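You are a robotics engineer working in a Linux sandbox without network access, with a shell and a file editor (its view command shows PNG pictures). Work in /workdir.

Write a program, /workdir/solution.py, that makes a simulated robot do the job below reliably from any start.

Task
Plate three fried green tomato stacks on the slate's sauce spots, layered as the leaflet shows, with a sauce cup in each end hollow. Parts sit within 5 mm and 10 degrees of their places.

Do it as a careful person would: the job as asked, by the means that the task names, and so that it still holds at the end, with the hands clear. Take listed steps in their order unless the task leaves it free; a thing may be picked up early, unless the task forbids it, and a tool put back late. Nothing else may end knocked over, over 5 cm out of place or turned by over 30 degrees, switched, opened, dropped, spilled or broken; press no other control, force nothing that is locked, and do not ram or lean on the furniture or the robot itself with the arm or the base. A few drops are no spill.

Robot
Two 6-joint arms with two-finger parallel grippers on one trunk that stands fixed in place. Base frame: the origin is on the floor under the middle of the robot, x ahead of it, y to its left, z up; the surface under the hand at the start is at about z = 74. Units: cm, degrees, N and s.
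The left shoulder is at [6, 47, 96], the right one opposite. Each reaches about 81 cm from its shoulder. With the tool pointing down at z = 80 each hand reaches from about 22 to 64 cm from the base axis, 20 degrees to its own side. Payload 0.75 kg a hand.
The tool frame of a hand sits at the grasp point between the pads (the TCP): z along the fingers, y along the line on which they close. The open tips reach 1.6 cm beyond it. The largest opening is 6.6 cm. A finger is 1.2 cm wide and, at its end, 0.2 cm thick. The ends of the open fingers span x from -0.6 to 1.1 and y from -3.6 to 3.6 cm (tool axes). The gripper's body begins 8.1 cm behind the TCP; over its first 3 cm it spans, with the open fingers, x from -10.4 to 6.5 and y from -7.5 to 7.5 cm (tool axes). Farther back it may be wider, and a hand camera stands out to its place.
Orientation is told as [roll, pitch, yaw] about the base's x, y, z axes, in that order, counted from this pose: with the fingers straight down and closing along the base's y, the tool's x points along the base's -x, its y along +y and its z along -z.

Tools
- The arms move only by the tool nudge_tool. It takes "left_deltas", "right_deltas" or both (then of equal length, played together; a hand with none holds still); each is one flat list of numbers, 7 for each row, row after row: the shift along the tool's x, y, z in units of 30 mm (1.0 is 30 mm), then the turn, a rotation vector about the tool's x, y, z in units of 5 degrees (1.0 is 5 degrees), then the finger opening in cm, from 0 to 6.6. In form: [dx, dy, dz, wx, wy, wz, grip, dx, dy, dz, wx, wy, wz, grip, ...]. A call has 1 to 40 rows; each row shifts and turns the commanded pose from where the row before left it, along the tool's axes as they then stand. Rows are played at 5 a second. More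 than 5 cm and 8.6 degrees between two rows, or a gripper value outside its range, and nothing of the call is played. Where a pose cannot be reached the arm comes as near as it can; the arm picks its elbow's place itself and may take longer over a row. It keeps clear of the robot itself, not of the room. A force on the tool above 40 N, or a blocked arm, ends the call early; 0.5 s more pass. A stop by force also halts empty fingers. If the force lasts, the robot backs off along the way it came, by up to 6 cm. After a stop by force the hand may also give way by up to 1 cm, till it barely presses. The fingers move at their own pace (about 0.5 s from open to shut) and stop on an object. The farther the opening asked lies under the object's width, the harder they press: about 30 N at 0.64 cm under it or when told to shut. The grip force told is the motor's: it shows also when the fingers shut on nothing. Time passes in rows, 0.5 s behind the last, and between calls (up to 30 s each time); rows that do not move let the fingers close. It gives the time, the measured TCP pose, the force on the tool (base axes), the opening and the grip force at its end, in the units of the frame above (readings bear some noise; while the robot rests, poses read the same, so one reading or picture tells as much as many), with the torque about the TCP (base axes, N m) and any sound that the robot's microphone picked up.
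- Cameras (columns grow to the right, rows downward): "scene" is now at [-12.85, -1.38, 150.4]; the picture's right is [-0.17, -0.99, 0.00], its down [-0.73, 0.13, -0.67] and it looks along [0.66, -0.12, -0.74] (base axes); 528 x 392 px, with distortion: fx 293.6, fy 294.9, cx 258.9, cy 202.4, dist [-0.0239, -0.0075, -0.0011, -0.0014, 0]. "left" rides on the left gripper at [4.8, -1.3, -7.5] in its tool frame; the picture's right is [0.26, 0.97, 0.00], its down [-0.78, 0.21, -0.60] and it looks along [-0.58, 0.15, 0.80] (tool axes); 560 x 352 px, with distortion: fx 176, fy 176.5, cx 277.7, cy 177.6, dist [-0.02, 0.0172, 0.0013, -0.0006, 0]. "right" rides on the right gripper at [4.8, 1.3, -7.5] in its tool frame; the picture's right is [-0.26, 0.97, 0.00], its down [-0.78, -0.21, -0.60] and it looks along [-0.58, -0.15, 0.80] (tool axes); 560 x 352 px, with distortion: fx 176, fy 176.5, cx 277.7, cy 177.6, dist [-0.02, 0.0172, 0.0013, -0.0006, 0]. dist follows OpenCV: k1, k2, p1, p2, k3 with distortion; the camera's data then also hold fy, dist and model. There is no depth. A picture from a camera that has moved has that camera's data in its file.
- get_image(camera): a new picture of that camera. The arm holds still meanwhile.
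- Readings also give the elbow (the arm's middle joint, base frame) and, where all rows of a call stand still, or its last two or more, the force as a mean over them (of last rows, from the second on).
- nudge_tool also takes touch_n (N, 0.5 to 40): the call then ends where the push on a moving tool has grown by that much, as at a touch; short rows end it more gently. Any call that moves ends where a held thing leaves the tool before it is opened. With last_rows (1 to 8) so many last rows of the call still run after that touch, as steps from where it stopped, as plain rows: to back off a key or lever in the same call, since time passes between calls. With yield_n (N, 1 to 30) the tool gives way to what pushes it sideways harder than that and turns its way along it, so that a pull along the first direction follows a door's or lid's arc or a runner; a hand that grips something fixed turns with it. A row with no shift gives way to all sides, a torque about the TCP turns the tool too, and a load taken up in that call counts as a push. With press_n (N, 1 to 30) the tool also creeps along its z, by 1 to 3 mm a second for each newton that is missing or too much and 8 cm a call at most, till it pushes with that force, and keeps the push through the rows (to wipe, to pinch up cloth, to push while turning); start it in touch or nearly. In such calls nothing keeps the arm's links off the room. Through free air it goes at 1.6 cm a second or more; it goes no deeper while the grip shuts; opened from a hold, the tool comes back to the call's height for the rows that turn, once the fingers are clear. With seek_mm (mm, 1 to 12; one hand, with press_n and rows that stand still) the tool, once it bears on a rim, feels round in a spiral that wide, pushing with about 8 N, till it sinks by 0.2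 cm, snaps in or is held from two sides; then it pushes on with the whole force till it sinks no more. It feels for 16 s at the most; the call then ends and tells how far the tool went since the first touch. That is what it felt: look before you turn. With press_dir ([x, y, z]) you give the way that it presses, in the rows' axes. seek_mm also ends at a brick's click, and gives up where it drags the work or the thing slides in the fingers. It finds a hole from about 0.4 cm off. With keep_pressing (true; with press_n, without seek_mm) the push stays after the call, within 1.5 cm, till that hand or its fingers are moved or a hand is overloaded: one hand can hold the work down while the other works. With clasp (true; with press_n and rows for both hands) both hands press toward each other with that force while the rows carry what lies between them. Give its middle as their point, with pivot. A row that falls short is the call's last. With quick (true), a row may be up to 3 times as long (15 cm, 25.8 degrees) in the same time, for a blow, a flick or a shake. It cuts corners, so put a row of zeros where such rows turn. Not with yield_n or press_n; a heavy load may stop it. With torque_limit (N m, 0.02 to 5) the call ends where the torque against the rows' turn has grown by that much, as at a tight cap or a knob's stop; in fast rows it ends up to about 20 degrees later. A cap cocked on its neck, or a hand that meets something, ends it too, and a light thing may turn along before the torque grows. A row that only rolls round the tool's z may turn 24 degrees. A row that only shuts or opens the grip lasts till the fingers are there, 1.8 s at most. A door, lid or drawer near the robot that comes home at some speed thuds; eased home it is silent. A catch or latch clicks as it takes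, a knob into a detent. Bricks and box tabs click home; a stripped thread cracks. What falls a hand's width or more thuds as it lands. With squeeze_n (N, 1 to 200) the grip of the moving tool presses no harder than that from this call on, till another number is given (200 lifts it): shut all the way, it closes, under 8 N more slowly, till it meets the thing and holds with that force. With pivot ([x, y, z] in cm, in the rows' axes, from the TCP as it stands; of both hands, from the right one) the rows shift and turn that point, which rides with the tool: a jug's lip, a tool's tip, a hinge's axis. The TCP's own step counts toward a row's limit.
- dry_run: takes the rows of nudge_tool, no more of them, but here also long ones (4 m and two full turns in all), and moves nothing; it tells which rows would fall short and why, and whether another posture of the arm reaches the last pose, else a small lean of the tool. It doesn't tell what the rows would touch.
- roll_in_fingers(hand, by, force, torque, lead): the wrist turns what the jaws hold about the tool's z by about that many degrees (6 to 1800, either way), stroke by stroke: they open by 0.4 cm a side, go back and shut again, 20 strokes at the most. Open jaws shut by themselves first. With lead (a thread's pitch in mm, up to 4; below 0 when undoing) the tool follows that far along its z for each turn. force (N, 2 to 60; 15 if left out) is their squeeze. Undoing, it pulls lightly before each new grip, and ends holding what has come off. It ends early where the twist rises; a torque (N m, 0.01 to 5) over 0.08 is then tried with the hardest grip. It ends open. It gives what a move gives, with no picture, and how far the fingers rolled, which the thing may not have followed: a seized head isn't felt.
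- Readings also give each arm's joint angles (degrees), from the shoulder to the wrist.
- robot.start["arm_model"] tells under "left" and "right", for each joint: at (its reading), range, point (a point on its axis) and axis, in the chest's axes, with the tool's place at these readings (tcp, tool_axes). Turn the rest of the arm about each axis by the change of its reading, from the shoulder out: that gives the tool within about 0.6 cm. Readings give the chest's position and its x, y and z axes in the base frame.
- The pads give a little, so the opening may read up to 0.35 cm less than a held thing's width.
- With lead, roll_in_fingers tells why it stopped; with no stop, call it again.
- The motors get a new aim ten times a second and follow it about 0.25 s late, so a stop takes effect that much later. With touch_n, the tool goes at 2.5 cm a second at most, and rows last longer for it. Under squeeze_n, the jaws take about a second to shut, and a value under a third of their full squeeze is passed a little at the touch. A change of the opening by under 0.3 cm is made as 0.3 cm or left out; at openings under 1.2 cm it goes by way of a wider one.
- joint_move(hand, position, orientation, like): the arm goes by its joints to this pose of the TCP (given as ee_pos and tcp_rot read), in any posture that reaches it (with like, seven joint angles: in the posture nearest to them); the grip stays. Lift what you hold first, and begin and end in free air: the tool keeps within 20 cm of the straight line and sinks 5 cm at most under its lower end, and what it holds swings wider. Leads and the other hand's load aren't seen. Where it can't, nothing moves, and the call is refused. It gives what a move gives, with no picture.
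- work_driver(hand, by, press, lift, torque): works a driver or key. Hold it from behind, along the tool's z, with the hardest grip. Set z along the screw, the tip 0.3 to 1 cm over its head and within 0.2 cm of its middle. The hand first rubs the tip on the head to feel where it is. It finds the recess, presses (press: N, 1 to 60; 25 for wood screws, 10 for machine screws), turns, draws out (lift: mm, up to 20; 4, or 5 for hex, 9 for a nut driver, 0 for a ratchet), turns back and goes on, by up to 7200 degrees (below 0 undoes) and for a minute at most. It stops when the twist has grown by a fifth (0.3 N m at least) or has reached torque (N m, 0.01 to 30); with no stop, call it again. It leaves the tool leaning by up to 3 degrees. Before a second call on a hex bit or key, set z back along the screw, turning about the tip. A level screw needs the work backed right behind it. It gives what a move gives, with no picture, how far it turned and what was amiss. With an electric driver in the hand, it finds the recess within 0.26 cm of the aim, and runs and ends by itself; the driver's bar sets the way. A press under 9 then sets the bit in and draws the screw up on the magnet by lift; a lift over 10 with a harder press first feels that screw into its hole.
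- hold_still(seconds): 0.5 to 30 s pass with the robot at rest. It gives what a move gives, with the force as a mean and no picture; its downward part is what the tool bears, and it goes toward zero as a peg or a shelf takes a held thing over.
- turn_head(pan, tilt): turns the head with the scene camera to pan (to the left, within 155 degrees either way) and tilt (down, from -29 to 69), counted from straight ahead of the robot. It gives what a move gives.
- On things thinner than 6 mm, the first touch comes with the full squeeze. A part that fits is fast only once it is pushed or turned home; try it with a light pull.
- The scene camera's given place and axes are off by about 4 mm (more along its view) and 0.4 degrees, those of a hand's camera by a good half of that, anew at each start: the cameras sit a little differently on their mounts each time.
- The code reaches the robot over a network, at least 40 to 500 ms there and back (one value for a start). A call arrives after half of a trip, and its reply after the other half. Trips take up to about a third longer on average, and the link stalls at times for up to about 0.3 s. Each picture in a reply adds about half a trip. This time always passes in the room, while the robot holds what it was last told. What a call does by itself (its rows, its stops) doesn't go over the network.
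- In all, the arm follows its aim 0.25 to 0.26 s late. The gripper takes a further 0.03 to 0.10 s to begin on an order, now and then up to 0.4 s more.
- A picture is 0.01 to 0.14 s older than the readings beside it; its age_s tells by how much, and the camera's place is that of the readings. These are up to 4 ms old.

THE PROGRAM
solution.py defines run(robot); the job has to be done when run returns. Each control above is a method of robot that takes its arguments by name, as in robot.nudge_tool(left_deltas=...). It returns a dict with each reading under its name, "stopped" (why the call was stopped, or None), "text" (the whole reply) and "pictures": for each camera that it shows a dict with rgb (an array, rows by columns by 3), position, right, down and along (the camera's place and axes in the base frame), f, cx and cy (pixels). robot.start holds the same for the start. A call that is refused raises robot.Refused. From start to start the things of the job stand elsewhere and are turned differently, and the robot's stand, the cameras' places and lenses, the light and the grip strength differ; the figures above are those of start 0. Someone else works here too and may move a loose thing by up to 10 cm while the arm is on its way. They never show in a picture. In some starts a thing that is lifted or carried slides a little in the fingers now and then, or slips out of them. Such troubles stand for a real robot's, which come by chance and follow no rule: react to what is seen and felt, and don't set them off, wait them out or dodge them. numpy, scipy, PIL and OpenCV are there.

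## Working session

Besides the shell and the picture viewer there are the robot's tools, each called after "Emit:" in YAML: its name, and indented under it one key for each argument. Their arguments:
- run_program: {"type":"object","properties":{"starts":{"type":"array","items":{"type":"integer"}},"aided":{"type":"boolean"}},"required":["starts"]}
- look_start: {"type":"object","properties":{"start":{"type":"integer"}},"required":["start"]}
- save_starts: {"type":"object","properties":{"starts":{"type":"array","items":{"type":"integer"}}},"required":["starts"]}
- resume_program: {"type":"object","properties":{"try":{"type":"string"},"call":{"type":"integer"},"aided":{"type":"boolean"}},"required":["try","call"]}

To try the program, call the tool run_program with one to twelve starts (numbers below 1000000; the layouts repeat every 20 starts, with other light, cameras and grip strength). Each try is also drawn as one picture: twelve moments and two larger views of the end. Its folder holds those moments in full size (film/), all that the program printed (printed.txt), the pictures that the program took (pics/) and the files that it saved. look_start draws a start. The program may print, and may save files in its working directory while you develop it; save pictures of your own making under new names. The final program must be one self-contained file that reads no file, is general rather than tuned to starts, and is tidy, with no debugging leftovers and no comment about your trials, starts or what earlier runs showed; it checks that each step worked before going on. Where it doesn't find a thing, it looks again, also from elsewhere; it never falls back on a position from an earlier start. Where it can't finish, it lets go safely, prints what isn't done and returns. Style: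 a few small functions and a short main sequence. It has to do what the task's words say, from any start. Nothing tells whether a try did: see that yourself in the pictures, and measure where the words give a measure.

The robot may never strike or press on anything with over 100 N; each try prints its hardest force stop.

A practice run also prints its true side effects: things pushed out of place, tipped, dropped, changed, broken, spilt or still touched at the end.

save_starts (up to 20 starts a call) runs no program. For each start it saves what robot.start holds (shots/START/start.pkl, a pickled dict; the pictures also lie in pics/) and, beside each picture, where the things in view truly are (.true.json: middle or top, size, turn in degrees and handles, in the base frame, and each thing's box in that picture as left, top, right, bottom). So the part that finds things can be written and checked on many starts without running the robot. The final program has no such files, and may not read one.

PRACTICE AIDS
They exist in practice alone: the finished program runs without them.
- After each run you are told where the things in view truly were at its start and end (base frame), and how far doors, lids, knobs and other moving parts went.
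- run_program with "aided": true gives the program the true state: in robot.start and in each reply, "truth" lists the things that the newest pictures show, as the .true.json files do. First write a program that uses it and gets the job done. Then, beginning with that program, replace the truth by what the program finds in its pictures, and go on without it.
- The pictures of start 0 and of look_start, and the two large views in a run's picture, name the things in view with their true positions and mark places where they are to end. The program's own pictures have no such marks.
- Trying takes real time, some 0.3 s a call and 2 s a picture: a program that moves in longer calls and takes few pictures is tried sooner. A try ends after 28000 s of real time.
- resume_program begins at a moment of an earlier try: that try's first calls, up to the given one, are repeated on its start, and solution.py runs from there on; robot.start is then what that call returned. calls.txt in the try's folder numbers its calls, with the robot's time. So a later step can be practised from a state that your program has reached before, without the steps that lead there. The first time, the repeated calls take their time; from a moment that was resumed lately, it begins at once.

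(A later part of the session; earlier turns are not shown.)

View /workdir/v/all.png

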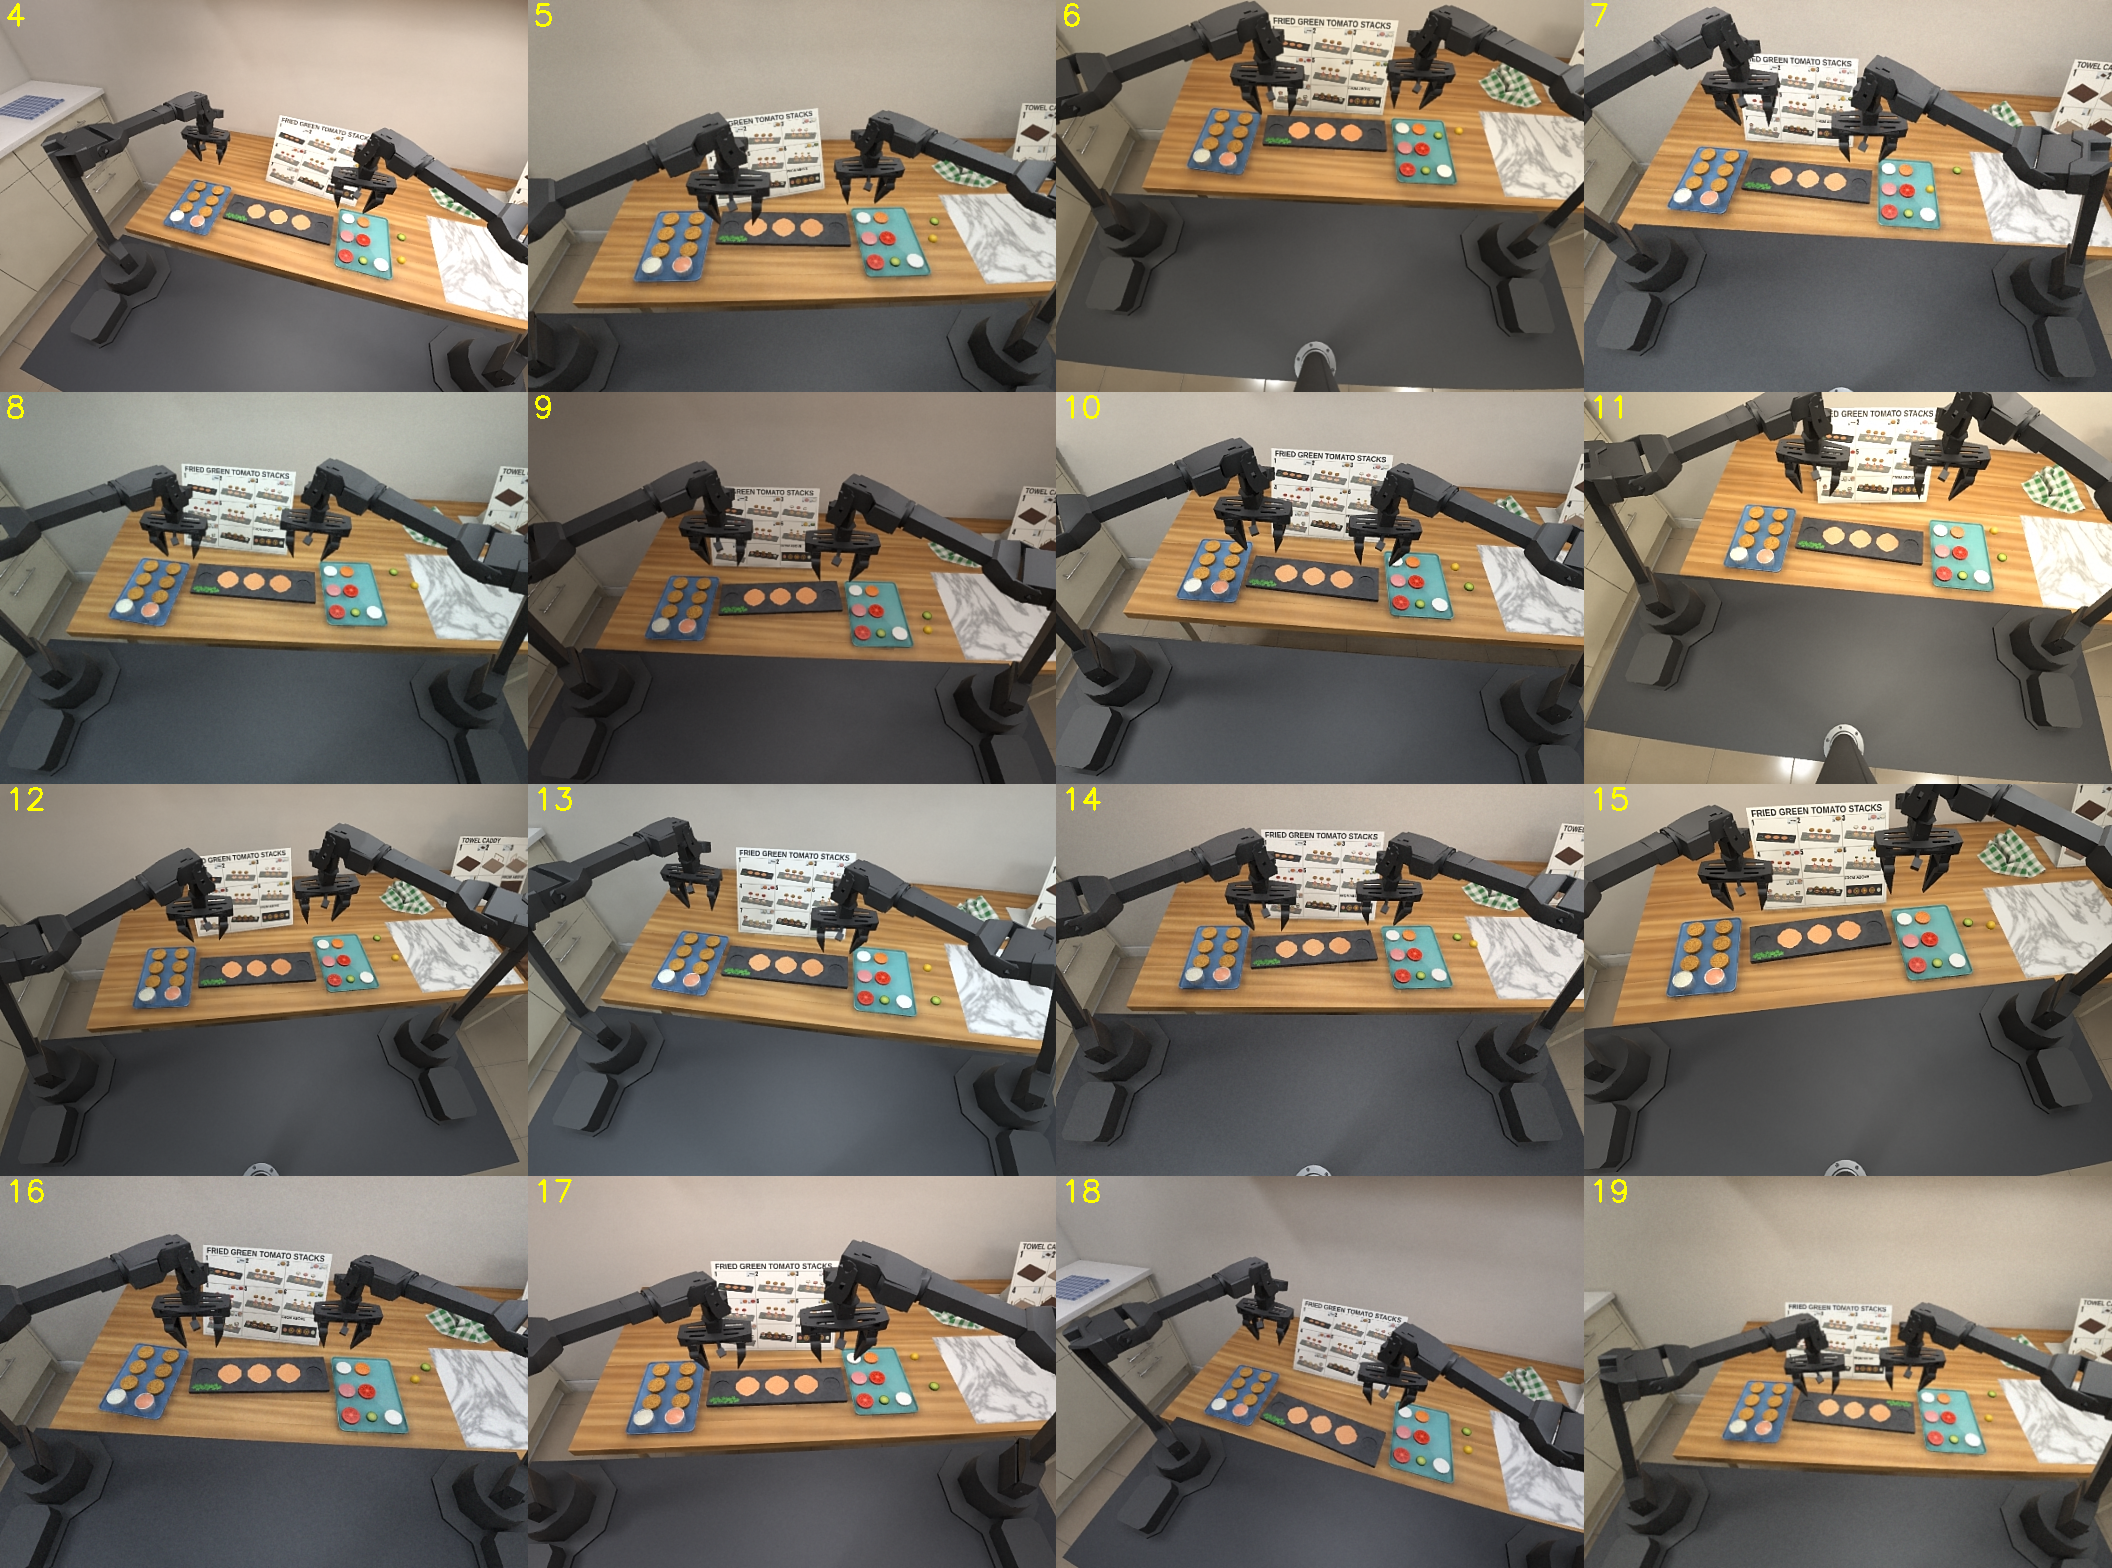

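```bash
cd /workdir; cat > common.py <<'EOF'
import numpy as np, cv2, pickle, json
from scipy.spatial.transform import Rotation as Rot
R0=np.diag([-1.,1,-1])
def rot(rpy): return Rot.from_euler('xyz',rpy,degrees=True).as_matrix()@R0
def K(p): return np.array([[p['f'],0,p['cx']],[0,p['fy'],p['cy']],[0,0,1.]])
def axes(p): return np.array([p['right'],p['down'],p['along']],float)
def ray(p,uv):
    uv=np.asarray(uv,float).reshape(-1,1,2)
    n=cv2.undistortPoints(uv,K(p),np.array(p['dist'],float)).reshape(-1,2)
    return np.c_[n,np.ones(len(n))]@axes(p)
def onplane(p,uv,z):
    d=ray(p,uv);o=np.array(p['position'],float)
    return o+d*((z-o[2])/d[:,2])[:,None]
def proj(p,X):
    c=(np.asarray(X,float).reshape(-1,3)-p['position'])@axes(p).T
    return cv2.projectPoints(c,np.zeros(3),np.zeros(3),K(p),np.array(p['dist'],float))[0].reshape(-1,2)
EOF
python3 -c "
from common import *
s=pickle.load(open('shots/0/start.pkl','rb'));p=s['pictures']['scene']
print(onplane(p,[[188,196],[305,188]],74))
for z in [90,95,100,105]: print(onplane(p,[[177,107],[295,101]],z))
print(onplane(p,[[102,284],[136,280]],77))
"
cat > solution.py <<'EOF'
import numpy as np, pickle
from scipy.spatial.transform import Rotation as Rot
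R0=np.diag([-1.,1,-1])
def rot(rpy): return Rot.from_euler('xyz',rpy,degrees=True).as_matrix()@R0
class Arm:
    def __init__(s,robot,name):
        s.robot=robot;s.name=name;s.r=robot.start
        s.p=np.array(s.r[name+'_ee_pos']);s.R=rot(s.r[name+'_tcp_rot']);s.g=6.6
    def go(s,p,rpy,g=None,step=3.0,**kw):
        p=np.array(p,float);R=rot(rpy)
        if g is not None:s.g=g
        rv=Rot.from_matrix(s.R.T@R).as_rotvec()
        n=int(max(1,np.ceil(np.linalg.norm(p-s.p)/step),np.ceil(np.degrees(np.linalg.norm(rv))/8)))
        rows=[];Rc=s.R
        for i in range(n):
            rows+=list(Rc.T@(p-s.p)/n/3)+list(np.degrees(rv)/n/5)+[s.g]
            Rc=Rc@Rot.from_rotvec(rv/n).as_matrix()
        s.r=s.robot.nudge_tool(**{s.name+'_deltas':[float(v) for v in rows]},**kw)
        s.p=p;s.R=R
        print('cmd',p,rpy,'got',s.r[s.name+'_ee_pos'],s.r[s.name+'_tcp_rot'],s.r[s.name+'_contact_force'],s.r['stopped'],list(s.r['pictures']))
        return s.r
def run(robot):
    L=Arm(robot,'left');R=Arm(robot,'right')
    r=L.go([35,40,105],[0,0,0]);print(r['text'])
    R.go([35,-40,105],[0,0,0])
    r=robot.get_image(camera='scene');print(r['text'])
    for y in [5,-5,-15]:
        for z,x in [(100,48),(93,46),(86,44)]:
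            R.go([x,y,z],[0,-35,10],step=3)
            robot.get_image(camera='right')
EOF
```

```text
[[ 62.40043264  11.22340978  74.        ]
 [ 59.09898758 -31.10563863  74.        ]]
[[ 95.80041394  12.29210482  90.        ]
 [ 92.28729895 -34.51813608  90.        ]]
[[ 86.80617438  11.16030806  95.        ]
 [ 83.58388017 -31.7749129   95.        ]]
[[ 77.81193481  10.0285113  100.        ]
 [ 74.88046138 -29.03168971 100.        ]]
[[ 68.81769525   8.89671455 105.        ]
 [ 66.17704259 -26.28846652 105.        ]]
[[30.3918314  34.23904974 77.        ]
 [30.09177971 25.19524792 77.        ]]
```

```bash
cd /workdir; python3 - <<'EOF'
s=open('solution.py').read()
s=s.replace("for y in [5,-5,-15]:","for y in [3,-10,-22]:").replace("[(100,48),(93,46),(86,44)]","[(103,52),(95,50),(87,48)]")
open('solution.py','w').write(s)
EOF
```

```text
(no output)
```

Emit:
run_program:
  starts: [0]
  aided: true

```text
start 0: the program ran to its end; ended at 21 s after 21 calls; force stops 0; side effects: none; picture: runs/003_start0/film.png
truly, at the start (base frame, cm): slate platter middle [36.6, -5.1, 74.8], turned 81.0 degrees; fried green tomato middle [49.7, 34.0, 75.1], turned -92.0 degrees; mozzarella round middle [49.0, -33.3, 74.9], turned -43.0 degrees; red tomato slice middle [40.0, -39.5, 74.9], turned 4.0 degrees; fried green tomato middle [49.4, 25.0, 75.1], turned 49.0 degrees; pickle chip middle [49.1, -58.5, 74.5], turned 12.0 degrees; fried green tomato middle [43.1, 34.2, 75.1], turned 143.0 degrees; ham round middle [40.0, -33.3, 74.9], turned -168.0 degrees; pimento cheese round middle [49.0, -39.5, 74.9], turned -121.0 degrees; fried green tomato middle [42.8, 25.3, 75.1], turned -76.0 degrees; yellow cherry tomato half middle [39.7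, -56.3, 74.9], turned -63.0 degrees; fried green tomato middle [36.5, 34.5, 75.1], turned 18.0 degrees; mozzarella round middle [31.0, -45.7, 74.9], turned 67.0 degrees; red tomato slice middle [31.0, -33.3, 74.9], turned 114.0 degrees; fried green tomato middle [36.2, 25.5, 75.1], turned 159.0 degrees; pickle chip middle [31.0, -39.5, 74.9], turned -152.0 degrees
truly, at the end (base frame, cm): slate platter middle [36.6, -5.1, 74.8], turned 81.0 degrees; fried green tomato middle [49.7, 34.0, 75.1], turned -92.0 degrees; mozzarella round middle [49.0, -33.3, 74.9], turned -43.0 degrees; red tomato slice middle [40.0, -39.5, 74.9], turned 4.0 degrees; fried green tomato middle [49.4, 25.0, 75.1], turned 49.0 degrees; pickle chip middle [49.1, -58.5, 74.5], turned 12.0 degrees; fried green tomato middle [43.1, 34.2, 75.1], turned 143.0 degrees; ham round middle [40.0, -33.3, 74.9], turned -168.0 degrees; pimento cheese round middle [49.0, -39.5, 74.9], turned -121.0 degrees; fried green tomato middle [42.8, 25.3, 75.1], turned -76.0 degrees; yellow cherry tomato half middle [39.7, -56.3, 74.9], turned -63.0 degrees; fried green tomato middle [36.5, 34.5, 75.1], turned 18.0 degrees; mozzarella round middle [31.0, -45.7, 74.9], turned 67.0 degrees; red tomato slice middle [31.0, -33.3, 74.9], turned 114.0 degrees; fried green tomato middle [36.2, 25.5, 75.1], turned 159.0 degrees; pickle chip middle [31.0, -39.5, 74.9], turned -152.0 degrees
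cmd [ 35.  40. 105.] [0, 0, 0] got [35.18, 39.86, 104.73] [-0.3, 0.9, 0.1] [6.7, -1.8, 2.4] None []
time_s: 2.6
left_ee_pos: [35.18, 39.86, 104.73]
left_tcp_rot: [-0.3, 0.9, 0.1]
left_contact_force: [6.7, -1.8, 2.4]
left_wrist_torque: [0.1, 0.15, 0.02]
left_width: 6.61
left_finger_force: 0.0
left_joint angles: [13.4, -10.5, 0.0, 104.1, 0.5, 87.2, 13.4]
left_elbow: [6.39, 46.91, 126.59]
right_ee_pos: [31.09, -16.94, 105.01]
right_tcp_rot: [-0.4, 0.4, 0.1]
right_contact_force: [0.5, -1.5, -0.2]
right_wrist_torque: [-0.03, -0.01, 0.02]
right_width: 6.61
right_finger_force: 0.0
right_joint angles: [50.1, 6.6, 0.0, 83.7, 0.1, 90.3, 50.0]
right_elbow: [12.0, -39.81, 125.09]
left joints allow a turn about the tool's z of: [180.0, -160.0]
chest position: [0.01, -0.01, 96.0]
chest axes: [[1.0, 0.0, 0.0], [0.0, 1.0, 0.0], [0.0, 0.0, 1.0]]
head pan, tilt: [-9.9, 48.0]
cmd [ 35. -40. 105.] [0, 0, 0] got [35.14, -39.86, 104.66] [0.3, 1.0, 0.1] [5.1, 2.1, 2.9] None []
taken
cmd [ 52.   3. 103.] [0, -35, 10] got [50.23, -1.52, 103.16] [0.3, -31.0, 8.8] [-1.4, -3.1, -0.6] None []
cmd [50.  3. 95.] [0, -35, 10] got [47.71, -1.36, 93.36] [-1.3, -29.8, 9.8] [7.9, 10.4, 0.3] None []
cmd [48.  3. 87.] [0, -35, 10] got [45.21, -1.51, 86.41] [-0.7, -30.5, 9.3] [4.9, 5.2, -0.1] None []
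cmd [ 52. -10. 103.] [0, -35, 10] got [49.87, -14.31, 101.17] [-0.7, -29.8, 9.6] [0.5, 0.5, -3.0] None []
cmd [ 50. -10.  95.] [0, -35, 10] got [47.48, -14.53, 94.3] [-0.3, -30.2, 9.0] [5.9, 4.9, -0.1] None []
cmd [ 48. -10.  87.] [0, -35, 10] got [45.23, -14.44, 88.33] [1.0, -31.8, 8.3] [0.6, 1.2, 2.1] None []
cmd [ 52. -22. 103.] [0, -35, 10] got [49.61, -26.29, 101.79] [0.1, -29.8, 9.2] [-0.3, 0.1, -3.9] None []
cmd [ 50. -22.  95.] [0, -35, 10] got [47.36, -26.42, 95.24] [0.6, -30.8, 8.7] [3.7, 2.0, 0.7] None []
cmd [ 48. -22.  87.] [0, -35, 10] got [44.95, -26.35, 88.28] [1.1, -31.9, 8.2] [0.5, 0.1, 2.2] None []
```

```bash
cd /workdir; ls runs/003_start0 runs/003_start0/pics; cat runs/003_start0/calls.txt | cut -c1-200; python3 -c "
import cv2,glob,numpy as np
fs=sorted(f for f in glob.glob('runs/003_start0/pics/*right.png'))[-9:]
ims=[cv2.imread(f)[::-1,::-1] for f in fs]
cv2.imwrite('v/leaf.png',np.vstack([np.hstack(ims[k:k+3]) for k in (0,3,6)]))
"
```

```text
runs/003_start0:
calls.txt
film
film.png
pics
printed.txt
solution.py

runs/003_start0/pics:
000_left.json
000_left.png
000_right.json
000_right.png
000_scene.json
000_scene.png
003_scene.json
003_scene.png
005_right.json
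005_right.png
008_right.json
008_right.png
010_right.json
010_right.png
012_right.json
012_right.png
014_right.json
014_right.png
017_right.json
017_right.png
019_right.json
019_right.png
021_right.json
021_right.png
023_right.json
023_right.png
1 2.6 s nudge_tool
2 4.7 s nudge_tool
3 4.8 s get_image
4 8.4 s nudge_tool
5 8.5 s get_image
6 10.1 s nudge_tool
7 10.1 s get_image
8 11.3 s nudge_tool
9 11.4 s get_image
10 13.4 s nudge_tool
11 13.4 s get_image
12 14.6 s nudge_tool
13 14.7 s get_image
14 15.9 s nudge_tool
15 16.0 s get_image
16 18.0 s nudge_tool
17 18.0 s get_image
18 19.2 s nudge_tool
19 19.3 s get_image
20 20.5 s nudge_tool
21 20.5 s get_image
```

View /workdir/v/leaf.png

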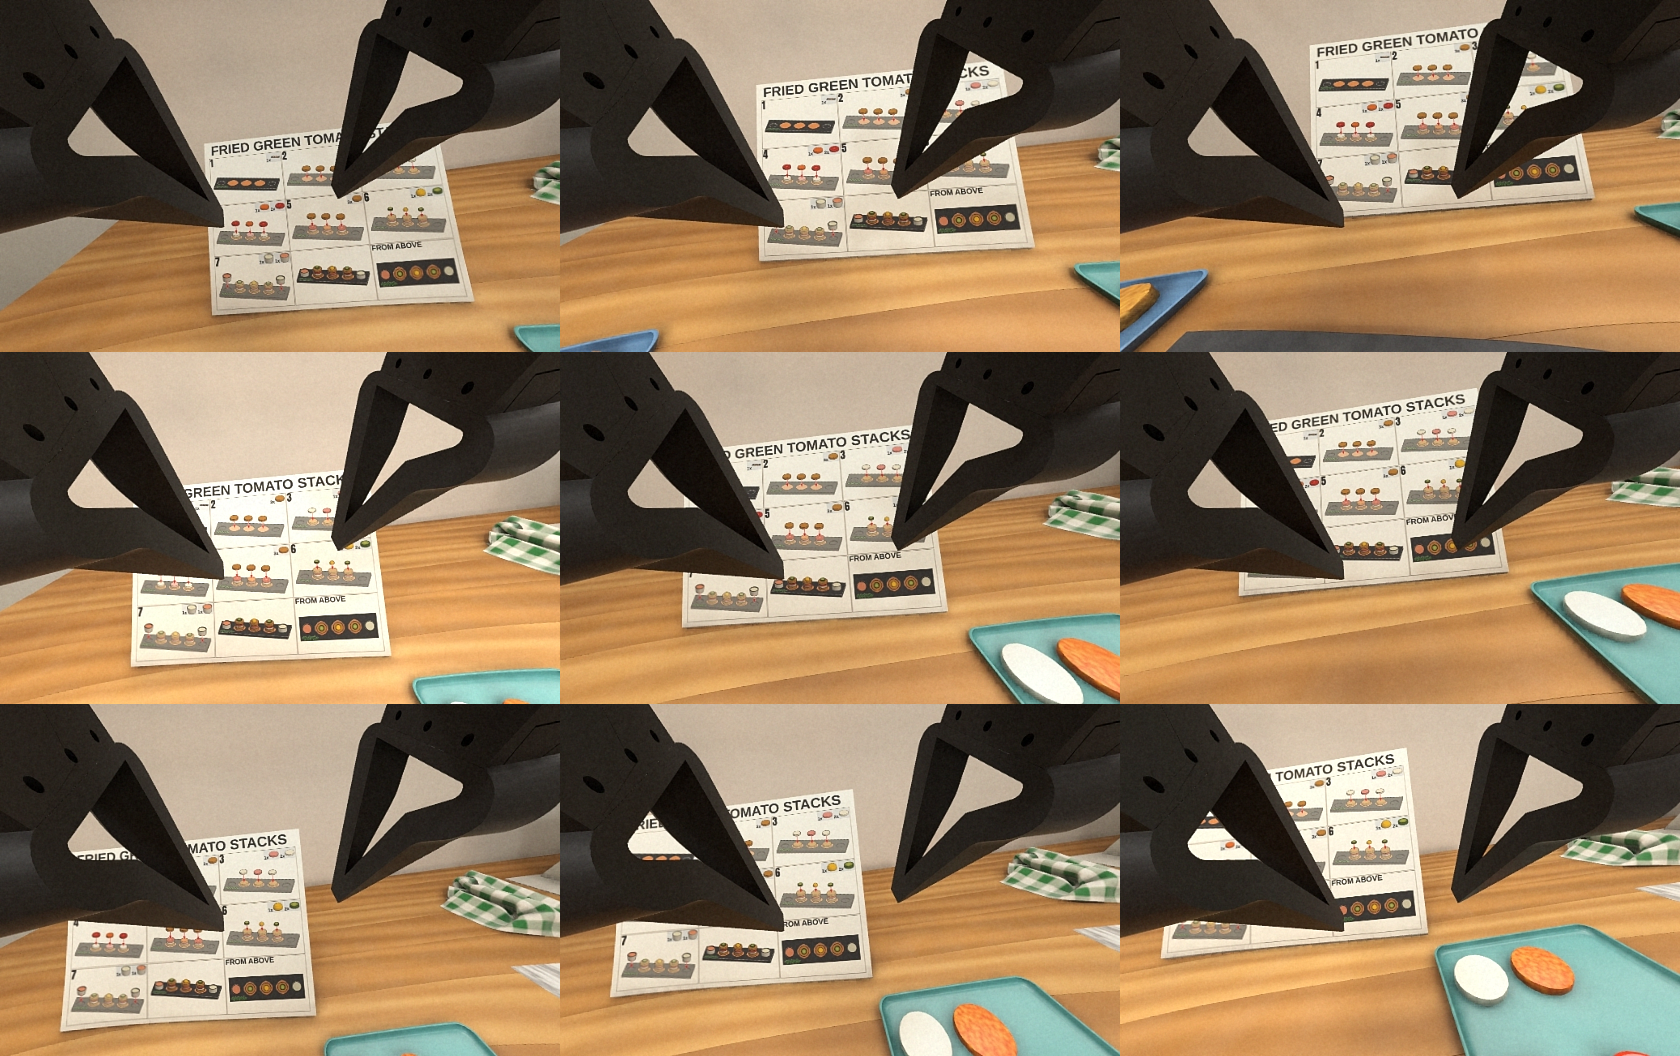

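View /workdir/runs/003_start0/film.png

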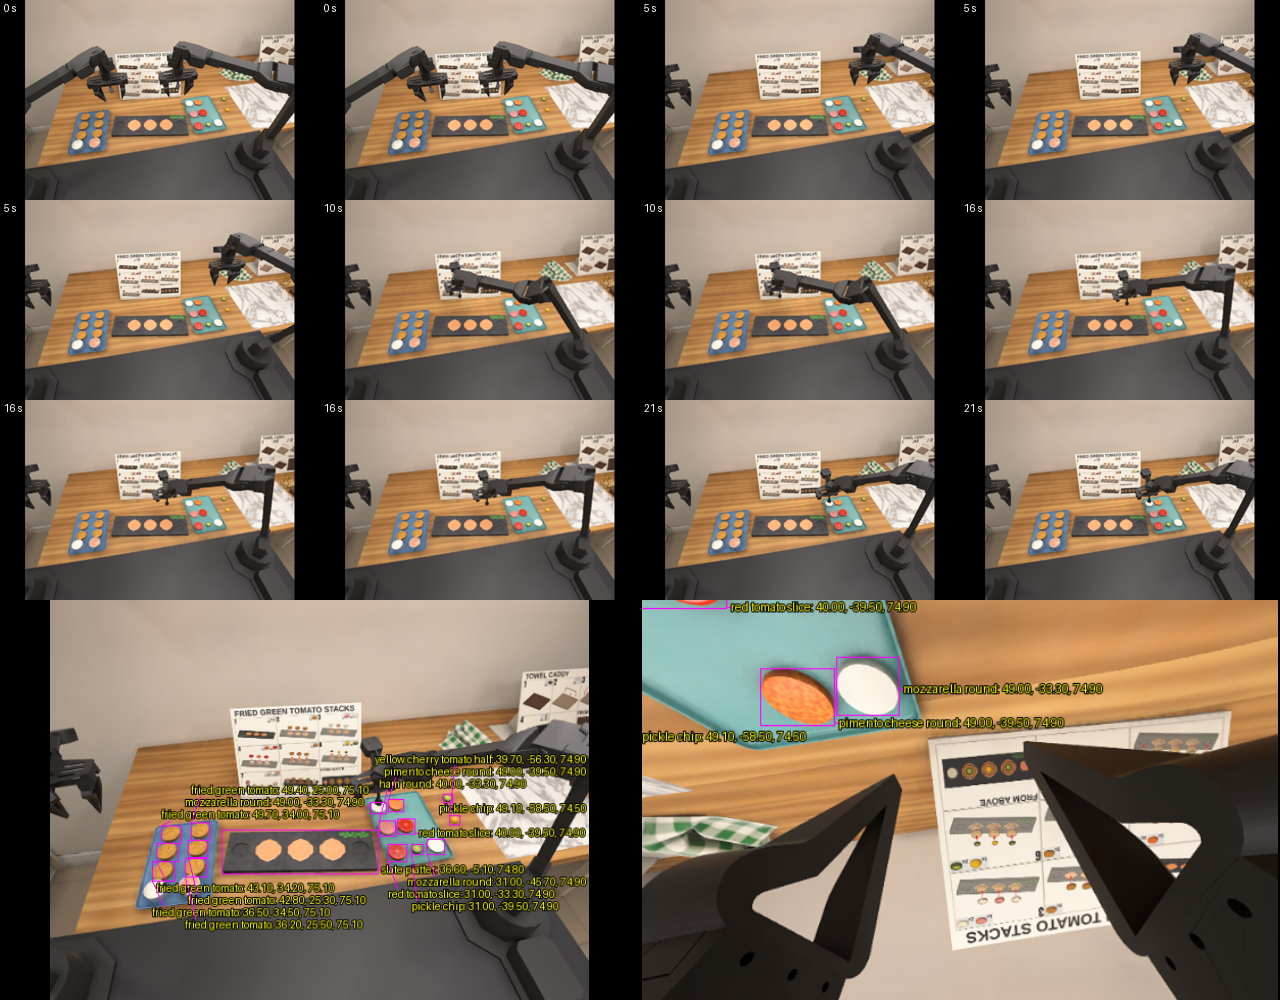

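```bash
cd /workdir; python3 - <<'EOF'
s=open('solution.py').read()
s=s[:s.index("def run(robot)")]+'''def run(robot):
    L=Arm(robot,'left');R=Arm(robot,'right')
    L.go([35,40,105],[0,0,0])
    R.go([45,-30,105],[0,-30,20])
    for y in [-22,-9]:
        for z,x in [(104,59),(96,57.5),(88,55.5)]:
            R.go([x,y,z],[0,-45,15],step=3)
            robot.get_image(camera='right')
    R.go([45,-30,100],[0,-30,20])
    L.go([45,20,105],[0,-30,-20])
    for z,x in [(104,60),(96,58.5),(88,56.5)]:
        L.go([x,4,z],[0,-45,-15],step=3)
        robot.get_image(camera='left')
    L.go([45,20,105],[0,-30,-20])
'''
open('solution.py','w').write(s)
EOF
```

```text
(no output)
```

Emit:
run_program:
  starts: [0]

```text
start 0: the program ran to its end; ended at 26 s after 23 calls; force stops 0; side effects: none; picture: runs/004_start0/film.png
truly, at the start (base frame, cm): slate platter middle [36.6, -5.1, 74.8], turned 81.0 degrees; fried green tomato middle [49.7, 34.0, 75.1], turned -92.0 degrees; mozzarella round middle [49.0, -33.3, 74.9], turned -43.0 degrees; red tomato slice middle [40.0, -39.5, 74.9], turned 4.0 degrees; fried green tomato middle [49.4, 25.0, 75.1], turned 49.0 degrees; pickle chip middle [49.1, -58.5, 74.5], turned 12.0 degrees; fried green tomato middle [43.1, 34.2, 75.1], turned 143.0 degrees; ham round middle [40.0, -33.3, 74.9], turned -168.0 degrees; pimento cheese round middle [49.0, -39.5, 74.9], turned -121.0 degrees; fried green tomato middle [42.8, 25.3, 75.1], turned -76.0 degrees; yellow cherry tomato half middle [39.7, -56.3, 74.9], turned -63.0 degrees; fried green tomato middle [36.5, 34.5, 75.1], turned 18.0 degrees; mozzarella round middle [31.0, -45.7, 74.9], turned 67.0 degrees; red tomato slice middle [31.0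, -33.3, 74.9], turned 114.0 degrees; fried green tomato middle [36.2, 25.5, 75.1], turned 159.0 degrees; pickle chip middle [31.0, -39.5, 74.9], turned -152.0 degrees
truly, at the end (base frame, cm): slate platter middle [36.6, -5.1, 74.8], turned 81.0 degrees; fried green tomato middle [49.7, 34.0, 75.1], turned -92.0 degrees; mozzarella round middle [49.0, -33.3, 74.9], turned -43.0 degrees; red tomato slice middle [40.0, -39.5, 74.9], turned 4.0 degrees; fried green tomato middle [49.4, 25.0, 75.1], turned 49.0 degrees; pickle chip middle [49.1, -58.5, 74.5], turned 12.0 degrees; fried green tomato middle [43.1, 34.2, 75.1], turned 143.0 degrees; ham round middle [40.0, -33.3, 74.9], turned -168.0 degrees; pimento cheese round middle [49.0, -39.5, 74.9], turned -121.0 degrees; fried green tomato middle [42.8, 25.3, 75.1], turned -76.0 degrees; yellow cherry tomato half middle [39.7, -56.3, 74.9], turned -63.0 degrees; fried green tomato middle [36.5, 34.5, 75.1], turned 18.0 degrees; mozzarella round middle [31.0, -45.7, 74.9], turned 67.0 degrees; red tomato slice middle [31.0, -33.3, 74.9], turned 114.0 degrees; fried green tomato middle [36.2, 25.5, 75.1], turned 159.0 degrees; pickle chip middle [31.0, -39.5, 74.9], turned -152.0 degrees
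cmd [ 35.  40. 105.] [0, 0, 0] got [35.18, 39.86, 104.73] [-0.3, 0.9, 0.1] [6.7, -1.8, 2.4] None []
cmd [ 45. -30. 105.] [0, -30, 20] got [45.05, -29.95, 104.31] [0.2, -28.5, 20.0] [5.3, 3.5, 2.3] None []
cmd [ 59. -22. 104.] [0, -45, 15] got [58.57, -22.31, 103.93] [0.6, -44.2, 14.3] [-5.2, -3.4, -1.0] None []
cmd [ 57.5 -22.   96. ] [0, -45, 15] got [57.53, -21.97, 96.8] [0.8, -45.2, 14.0] [0.1, 0.9, 2.6] None []
cmd [ 55.5 -22.   88. ] [0, -45, 15] got [55.67, -21.85, 88.66] [0.7, -45.4, 14.1] [-0.1, 1.1, 1.7] None []
cmd [ 59.  -9. 104.] [0, -45, 15] got [58.87, -9.39, 103.95] [0.3, -44.9, 14.7] [-6.8, -6.3, -2.5] None []
cmd [57.5 -9.  96. ] [0, -45, 15] got [57.52, -9.2, 95.55] [0.0, -44.3, 14.8] [4.3, 3.1, 1.2] None []
cmd [55.5 -9.  88. ] [0, -45, 15] got [55.71, -9.18, 88.74] [0.6, -45.2, 14.2] [0.7, 1.4, 1.9] None []
cmd [ 45. -30. 100.] [0, -30, 20] got [45.11, -30.07, 99.29] [0.6, -29.3, 19.6] [5.7, 3.4, -0.7] None []
cmd [ 45.  20. 105.] [0, -30, -20] got [44.69, 20.51, 105.28] [-0.5, -29.6, -19.7] [-4.3, 4.1, -2.3] None []
cmd [ 60.   4. 104.] [0, -45, -15] got [59.9, 4.28, 103.85] [-0.6, -44.3, -14.2] [-7.2, 7.7, -1.8] None []
cmd [58.5  4.  96. ] [0, -45, -15] got [58.42, 4.19, 93.42] [1.2, -42.6, -15.5] [11.0, -10.7, -0.2] None []
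cmd [56.5  4.  88. ] [0, -45, -15] got [56.47, 4.16, 87.68] [-0.1, -44.4, -14.5] [5.1, -5.3, -0.1] None []
cmd [ 45.  20. 105.] [0, -30, -20] got [45.06, 19.86, 104.22] [-0.1, -29.3, -19.9] [5.7, -4.9, 1.5] None []
```

```bash
cd /workdir; python3 -c "
import cv2,glob,numpy as np
fs=sorted(f for f in glob.glob('runs/004_start0/pics/*.png') if '000_' not in f)
print(fs)
ims=[cv2.imread(f)[::-1,::-1] for f in fs]
cv2.imwrite('v/leaf.png',np.vstack([np.hstack(ims[k:k+3]) for k in (0,3,6)]))
"
```

```text
['runs/004_start0/pics/005_right.png', 'runs/004_start0/pics/007_right.png', 'runs/004_start0/pics/009_right.png', 'runs/004_start0/pics/011_right.png', 'runs/004_start0/pics/014_right.png', 'runs/004_start0/pics/016_right.png', 'runs/004_start0/pics/021_left.png', 'runs/004_start0/pics/023_left.png', 'runs/004_start0/pics/025_left.png']
```

View /workdir/v/leaf.png

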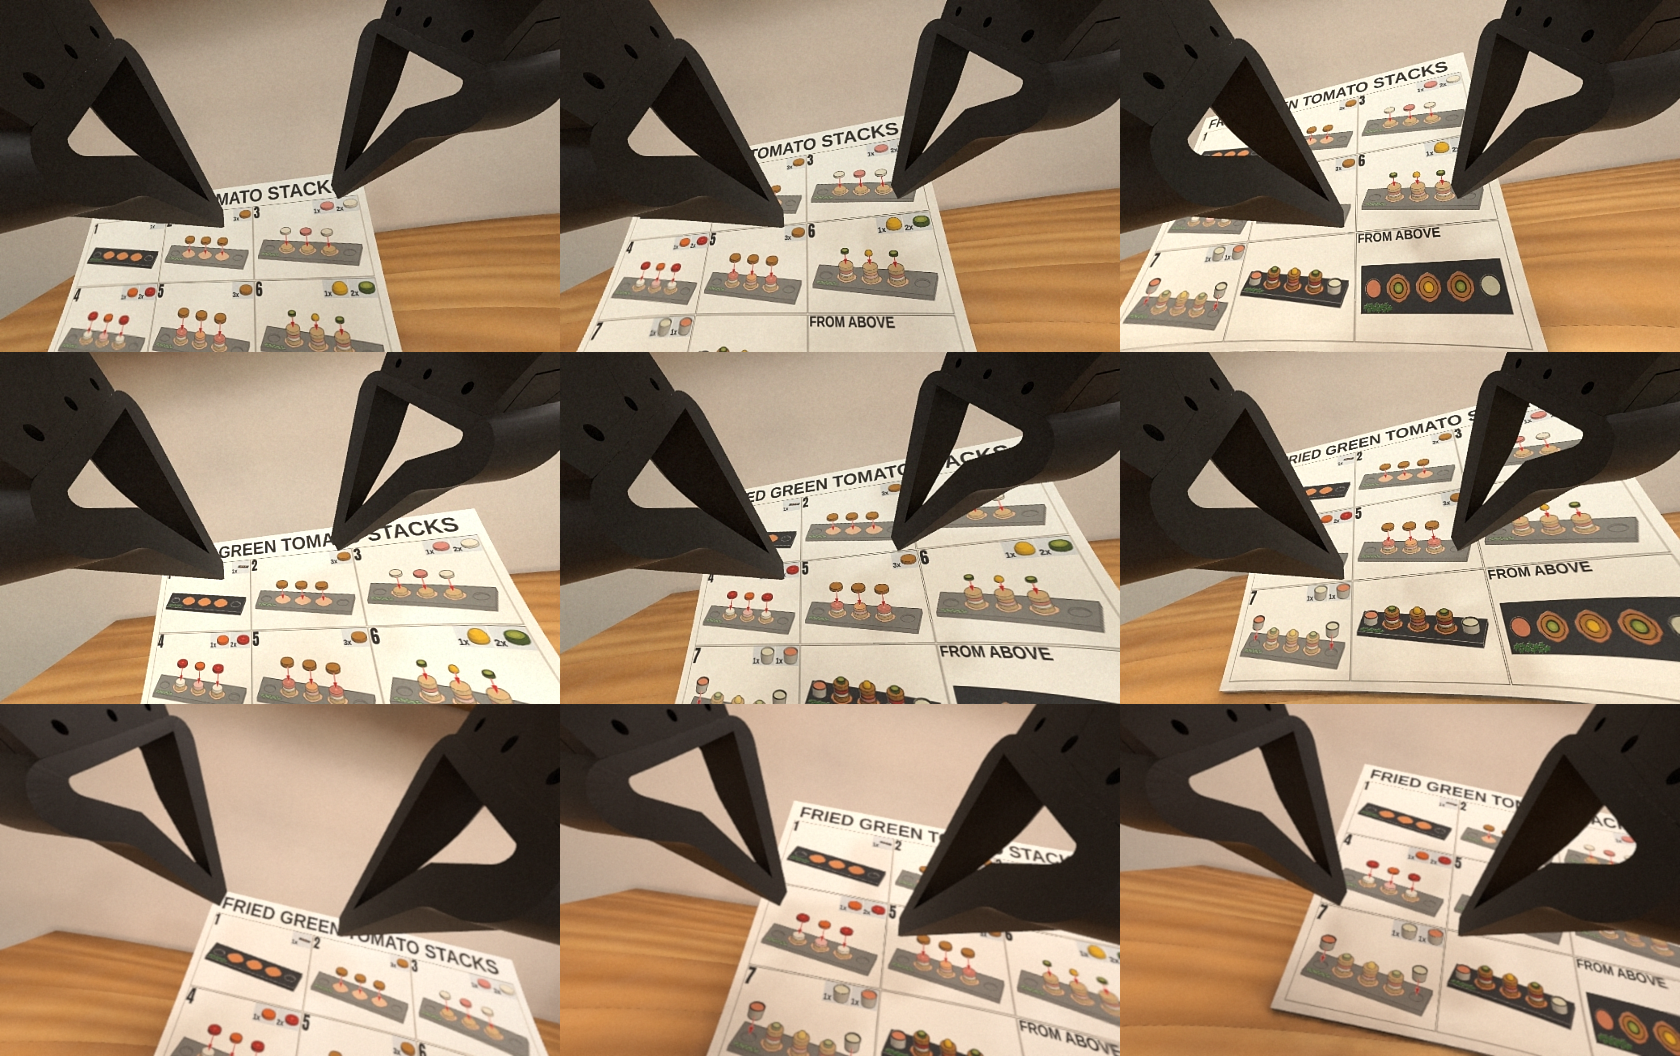

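```bash
cd /workdir; python3 -c "
import cv2,glob,numpy as np
def g(n,x0,y0,x1,y1):
    im=cv2.imread('runs/004_start0/pics/'+n)[::-1,::-1][y0:y1,x0:x1]
    return cv2.resize(im,None,fx=3.5,fy=3.5,interpolation=cv2.INTER_CUBIC)
cv2.imwrite('v/leaf.png',np.vstack([g('011_right.png',130,190,560,352),g('014_right.png',130,180,560,310),g('016_right.png',100,200,530,330)]))
"
```

```text
(no output)
```

View /workdir/v/leaf.png

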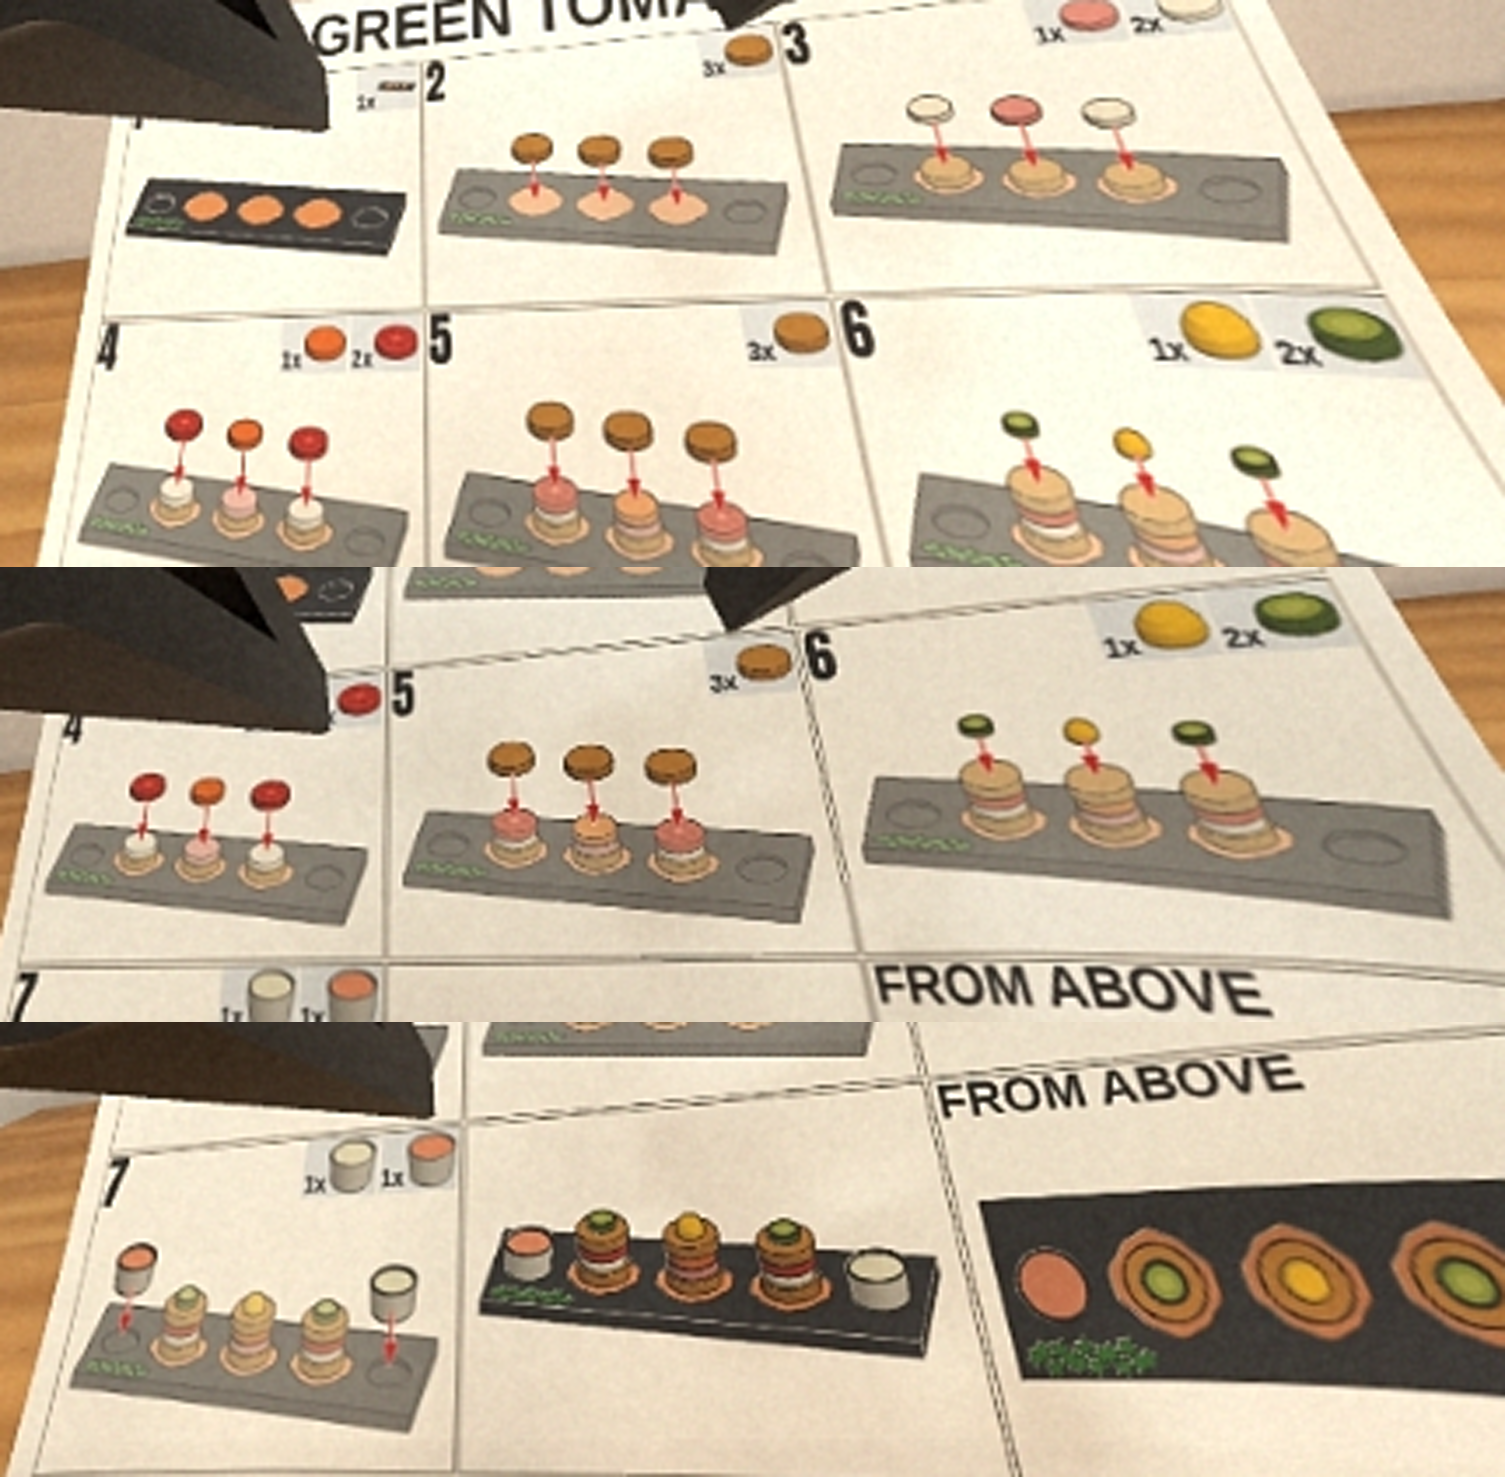

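```bash
cd /workdir; cat > kin.py <<'EOF'
import numpy as np, pickle, time
from scipy.spatial.transform import Rotation as Rot
R0=np.diag([-1.,1,-1])
def rot(rpy): return Rot.from_euler('xyz',rpy,degrees=True).as_matrix()@R0
def rpy_of(R): return Rot.from_matrix(R@R0).as_euler('xyz',degrees=True)
L1,L2,L3=30.594,30.0,19.97
def shoulder(name): return np.array([6,47. if name=='left' else -47.,96])
def Rx(a): c,s=np.cos(a),np.sin(a);return np.array([[1,0,0],[0,c,-s],[0,s,c]])
def Ry(a): c,s=np.cos(a),np.sin(a);return np.array([[c,0,s],[0,1,0],[-s,0,c]])
def Rz(a): c,s=np.cos(a),np.sin(a);return np.array([[c,-s,0],[s,c,0],[0,0,1]])
T6=np.array([[0,0,1.],[0,1,0],[-1,0,0]])
def fk(name,q):
    q=np.radians(q)
    A=Rz(q[0])@Ry(q[1]);B=A@Ry(q[2]);C=B@Rx(q[3])@Ry(q[4])@Rx(q[5])
    return shoulder(name)+L1*A[:,0]+L2*B[:,0]+L3*C[:,0],C@T6
def ik(name,p,R):
    w=p-L3*R[:,2]-shoulder(name);d=np.linalg.norm(w)
    bend=np.arccos(np.clip((d*d-L1*L1-L2*L2)/(2*L1*L2),-1,1))
    q0=np.arctan2(w[1],w[0]);q1=-np.arcsin(w[2]/d)-np.arctan2(L2*np.sin(bend),L1+L2*np.cos(bend))
    M=(Rz(q0)@Ry(q1+bend)).T@R@T6.T
    return np.degrees([q0,q1,bend,np.arctan2(M[1,0],-M[2,0]),np.arccos(np.clip(M[0,0],-1,1)),np.arctan2(M[0,1],M[0,2])])
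EOF
cat > exp_base.py <<'EOF'
LOG=[]
class Arm:
    def __init__(s,robot,name):
        s.robot=robot;s.name=name;s.r=robot.start
        s.p=np.array(s.r[name+'_ee_pos']);s.R=rot([0,0,0]);s.g=6.6
    def pose(s): return np.array(s.r[s.name+'_ee_pos']),rot(s.r[s.name+'_tcp_rot'])
    def go(s,p,R,g=None,step=3.0,tag='',hold=0,**kw):
        p=np.array(p,float)
        if np.ndim(R)==1:R=rot(R)
        if g is not None:s.g=g
        rv=Rot.from_matrix(s.R.T@R).as_rotvec()
        n=int(max(1,np.ceil(np.linalg.norm(p-s.p)/step),np.ceil(np.degrees(np.linalg.norm(rv))/8)))
        rows=[];Rc=s.R
        for i in range(n):
            rows+=list(Rc.T@(p-s.p)/n/3)+list(np.degrees(rv)/n/5)+[s.g]
            Rc=Rc@Rot.from_rotvec(rv/n).as_matrix()
        rows+=[0,0,0,0,0,0,s.g]*hold
        s.r=s.robot.nudge_tool(**{s.name+'_deltas':[float(v) for v in rows]},**kw)
        s.p=p;s.R=R
        LOG.append(dict(kind='move',tag=tag,arm=s.name,p=p,R=R,r=s.r))
        if s.r['stopped']:print('STOP',s.r['stopped'])
        return s.r
    def joint(s,p,rpy,tag=''):
        s.r=s.robot.joint_move(hand=s.name,position=[float(v) for v in p],orientation=[float(v) for v in rpy])
        s.p=np.array(p,float);s.R=rot(rpy)
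        LOG.append(dict(kind='move',tag=tag,arm=s.name,p=s.p,R=s.R,r=s.r))
    def look(s,cam=None,tag=''):
        r=s.robot.get_image(camera=cam or s.name)
        LOG.append(dict(kind='pic',tag=tag,arm=s.name,p=s.p,R=s.R,r=r,last=s.r))
        return r
def save(): pickle.dump(LOG,open('log.pkl','wb'))
EOF
cat > e1.py <<'EOF'
def run(robot):
    L=Arm(robot,'left');R=Arm(robot,'right')
    R.go([35,-45,105],[0,0,0])
    for p,rpy in [([42,8,88],[0,0,-45]),([48,0,88],[0,-20,-48]),([40,35,88],[0,0,-20])]:
        L.joint(p,rpy,tag='jm')
        q0=ik('left',np.array(p,float),rot(rpy))
        for j in range(6):
            for d in [0.5,1,1.5,2,3,2.5,2,1.5,1,0.5,0,-0.5,-1,-2,0]:
                q=q0.copy();q[j]+=d
                L.go(*fk('left',q),tag=f'j{j}')
    print(L.r['text'])
    r=L.look();print(r.keys(),r['text'])
    save()
EOF
cat kin.py exp_base.py e1.py > solution.py; python3 -c "
from kin import *
q=ik('left',np.array([33.93, 10.24, 104.83]),rot([.6,.4,0]));print(q,fk('left',q))
print(ik('right',np.array([31.1, -16.93, 105.01]),rot([-.4,.4,0.1])))"
```

```text
[-5.27918222e+01 -5.71917051e+01  5.12902704e+01  4.45608723e-02
  9.66211792e+01 -5.27848677e+01] (array([ 33.93,  10.24, 104.83]), array([[-9.99975631e-01,  7.31062507e-05, -6.98087751e-03],
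       [ 1.00440505e-16,  9.99945169e-01,  1.04717841e-02],
       [ 6.98126030e-03,  1.04715289e-02, -9.99920801e-01]]))
[ 5.01223617e+01 -7.21737005e+01  7.24527779e+01  4.95154128e-02
  9.02844345e+01  5.00209678e+01]
```

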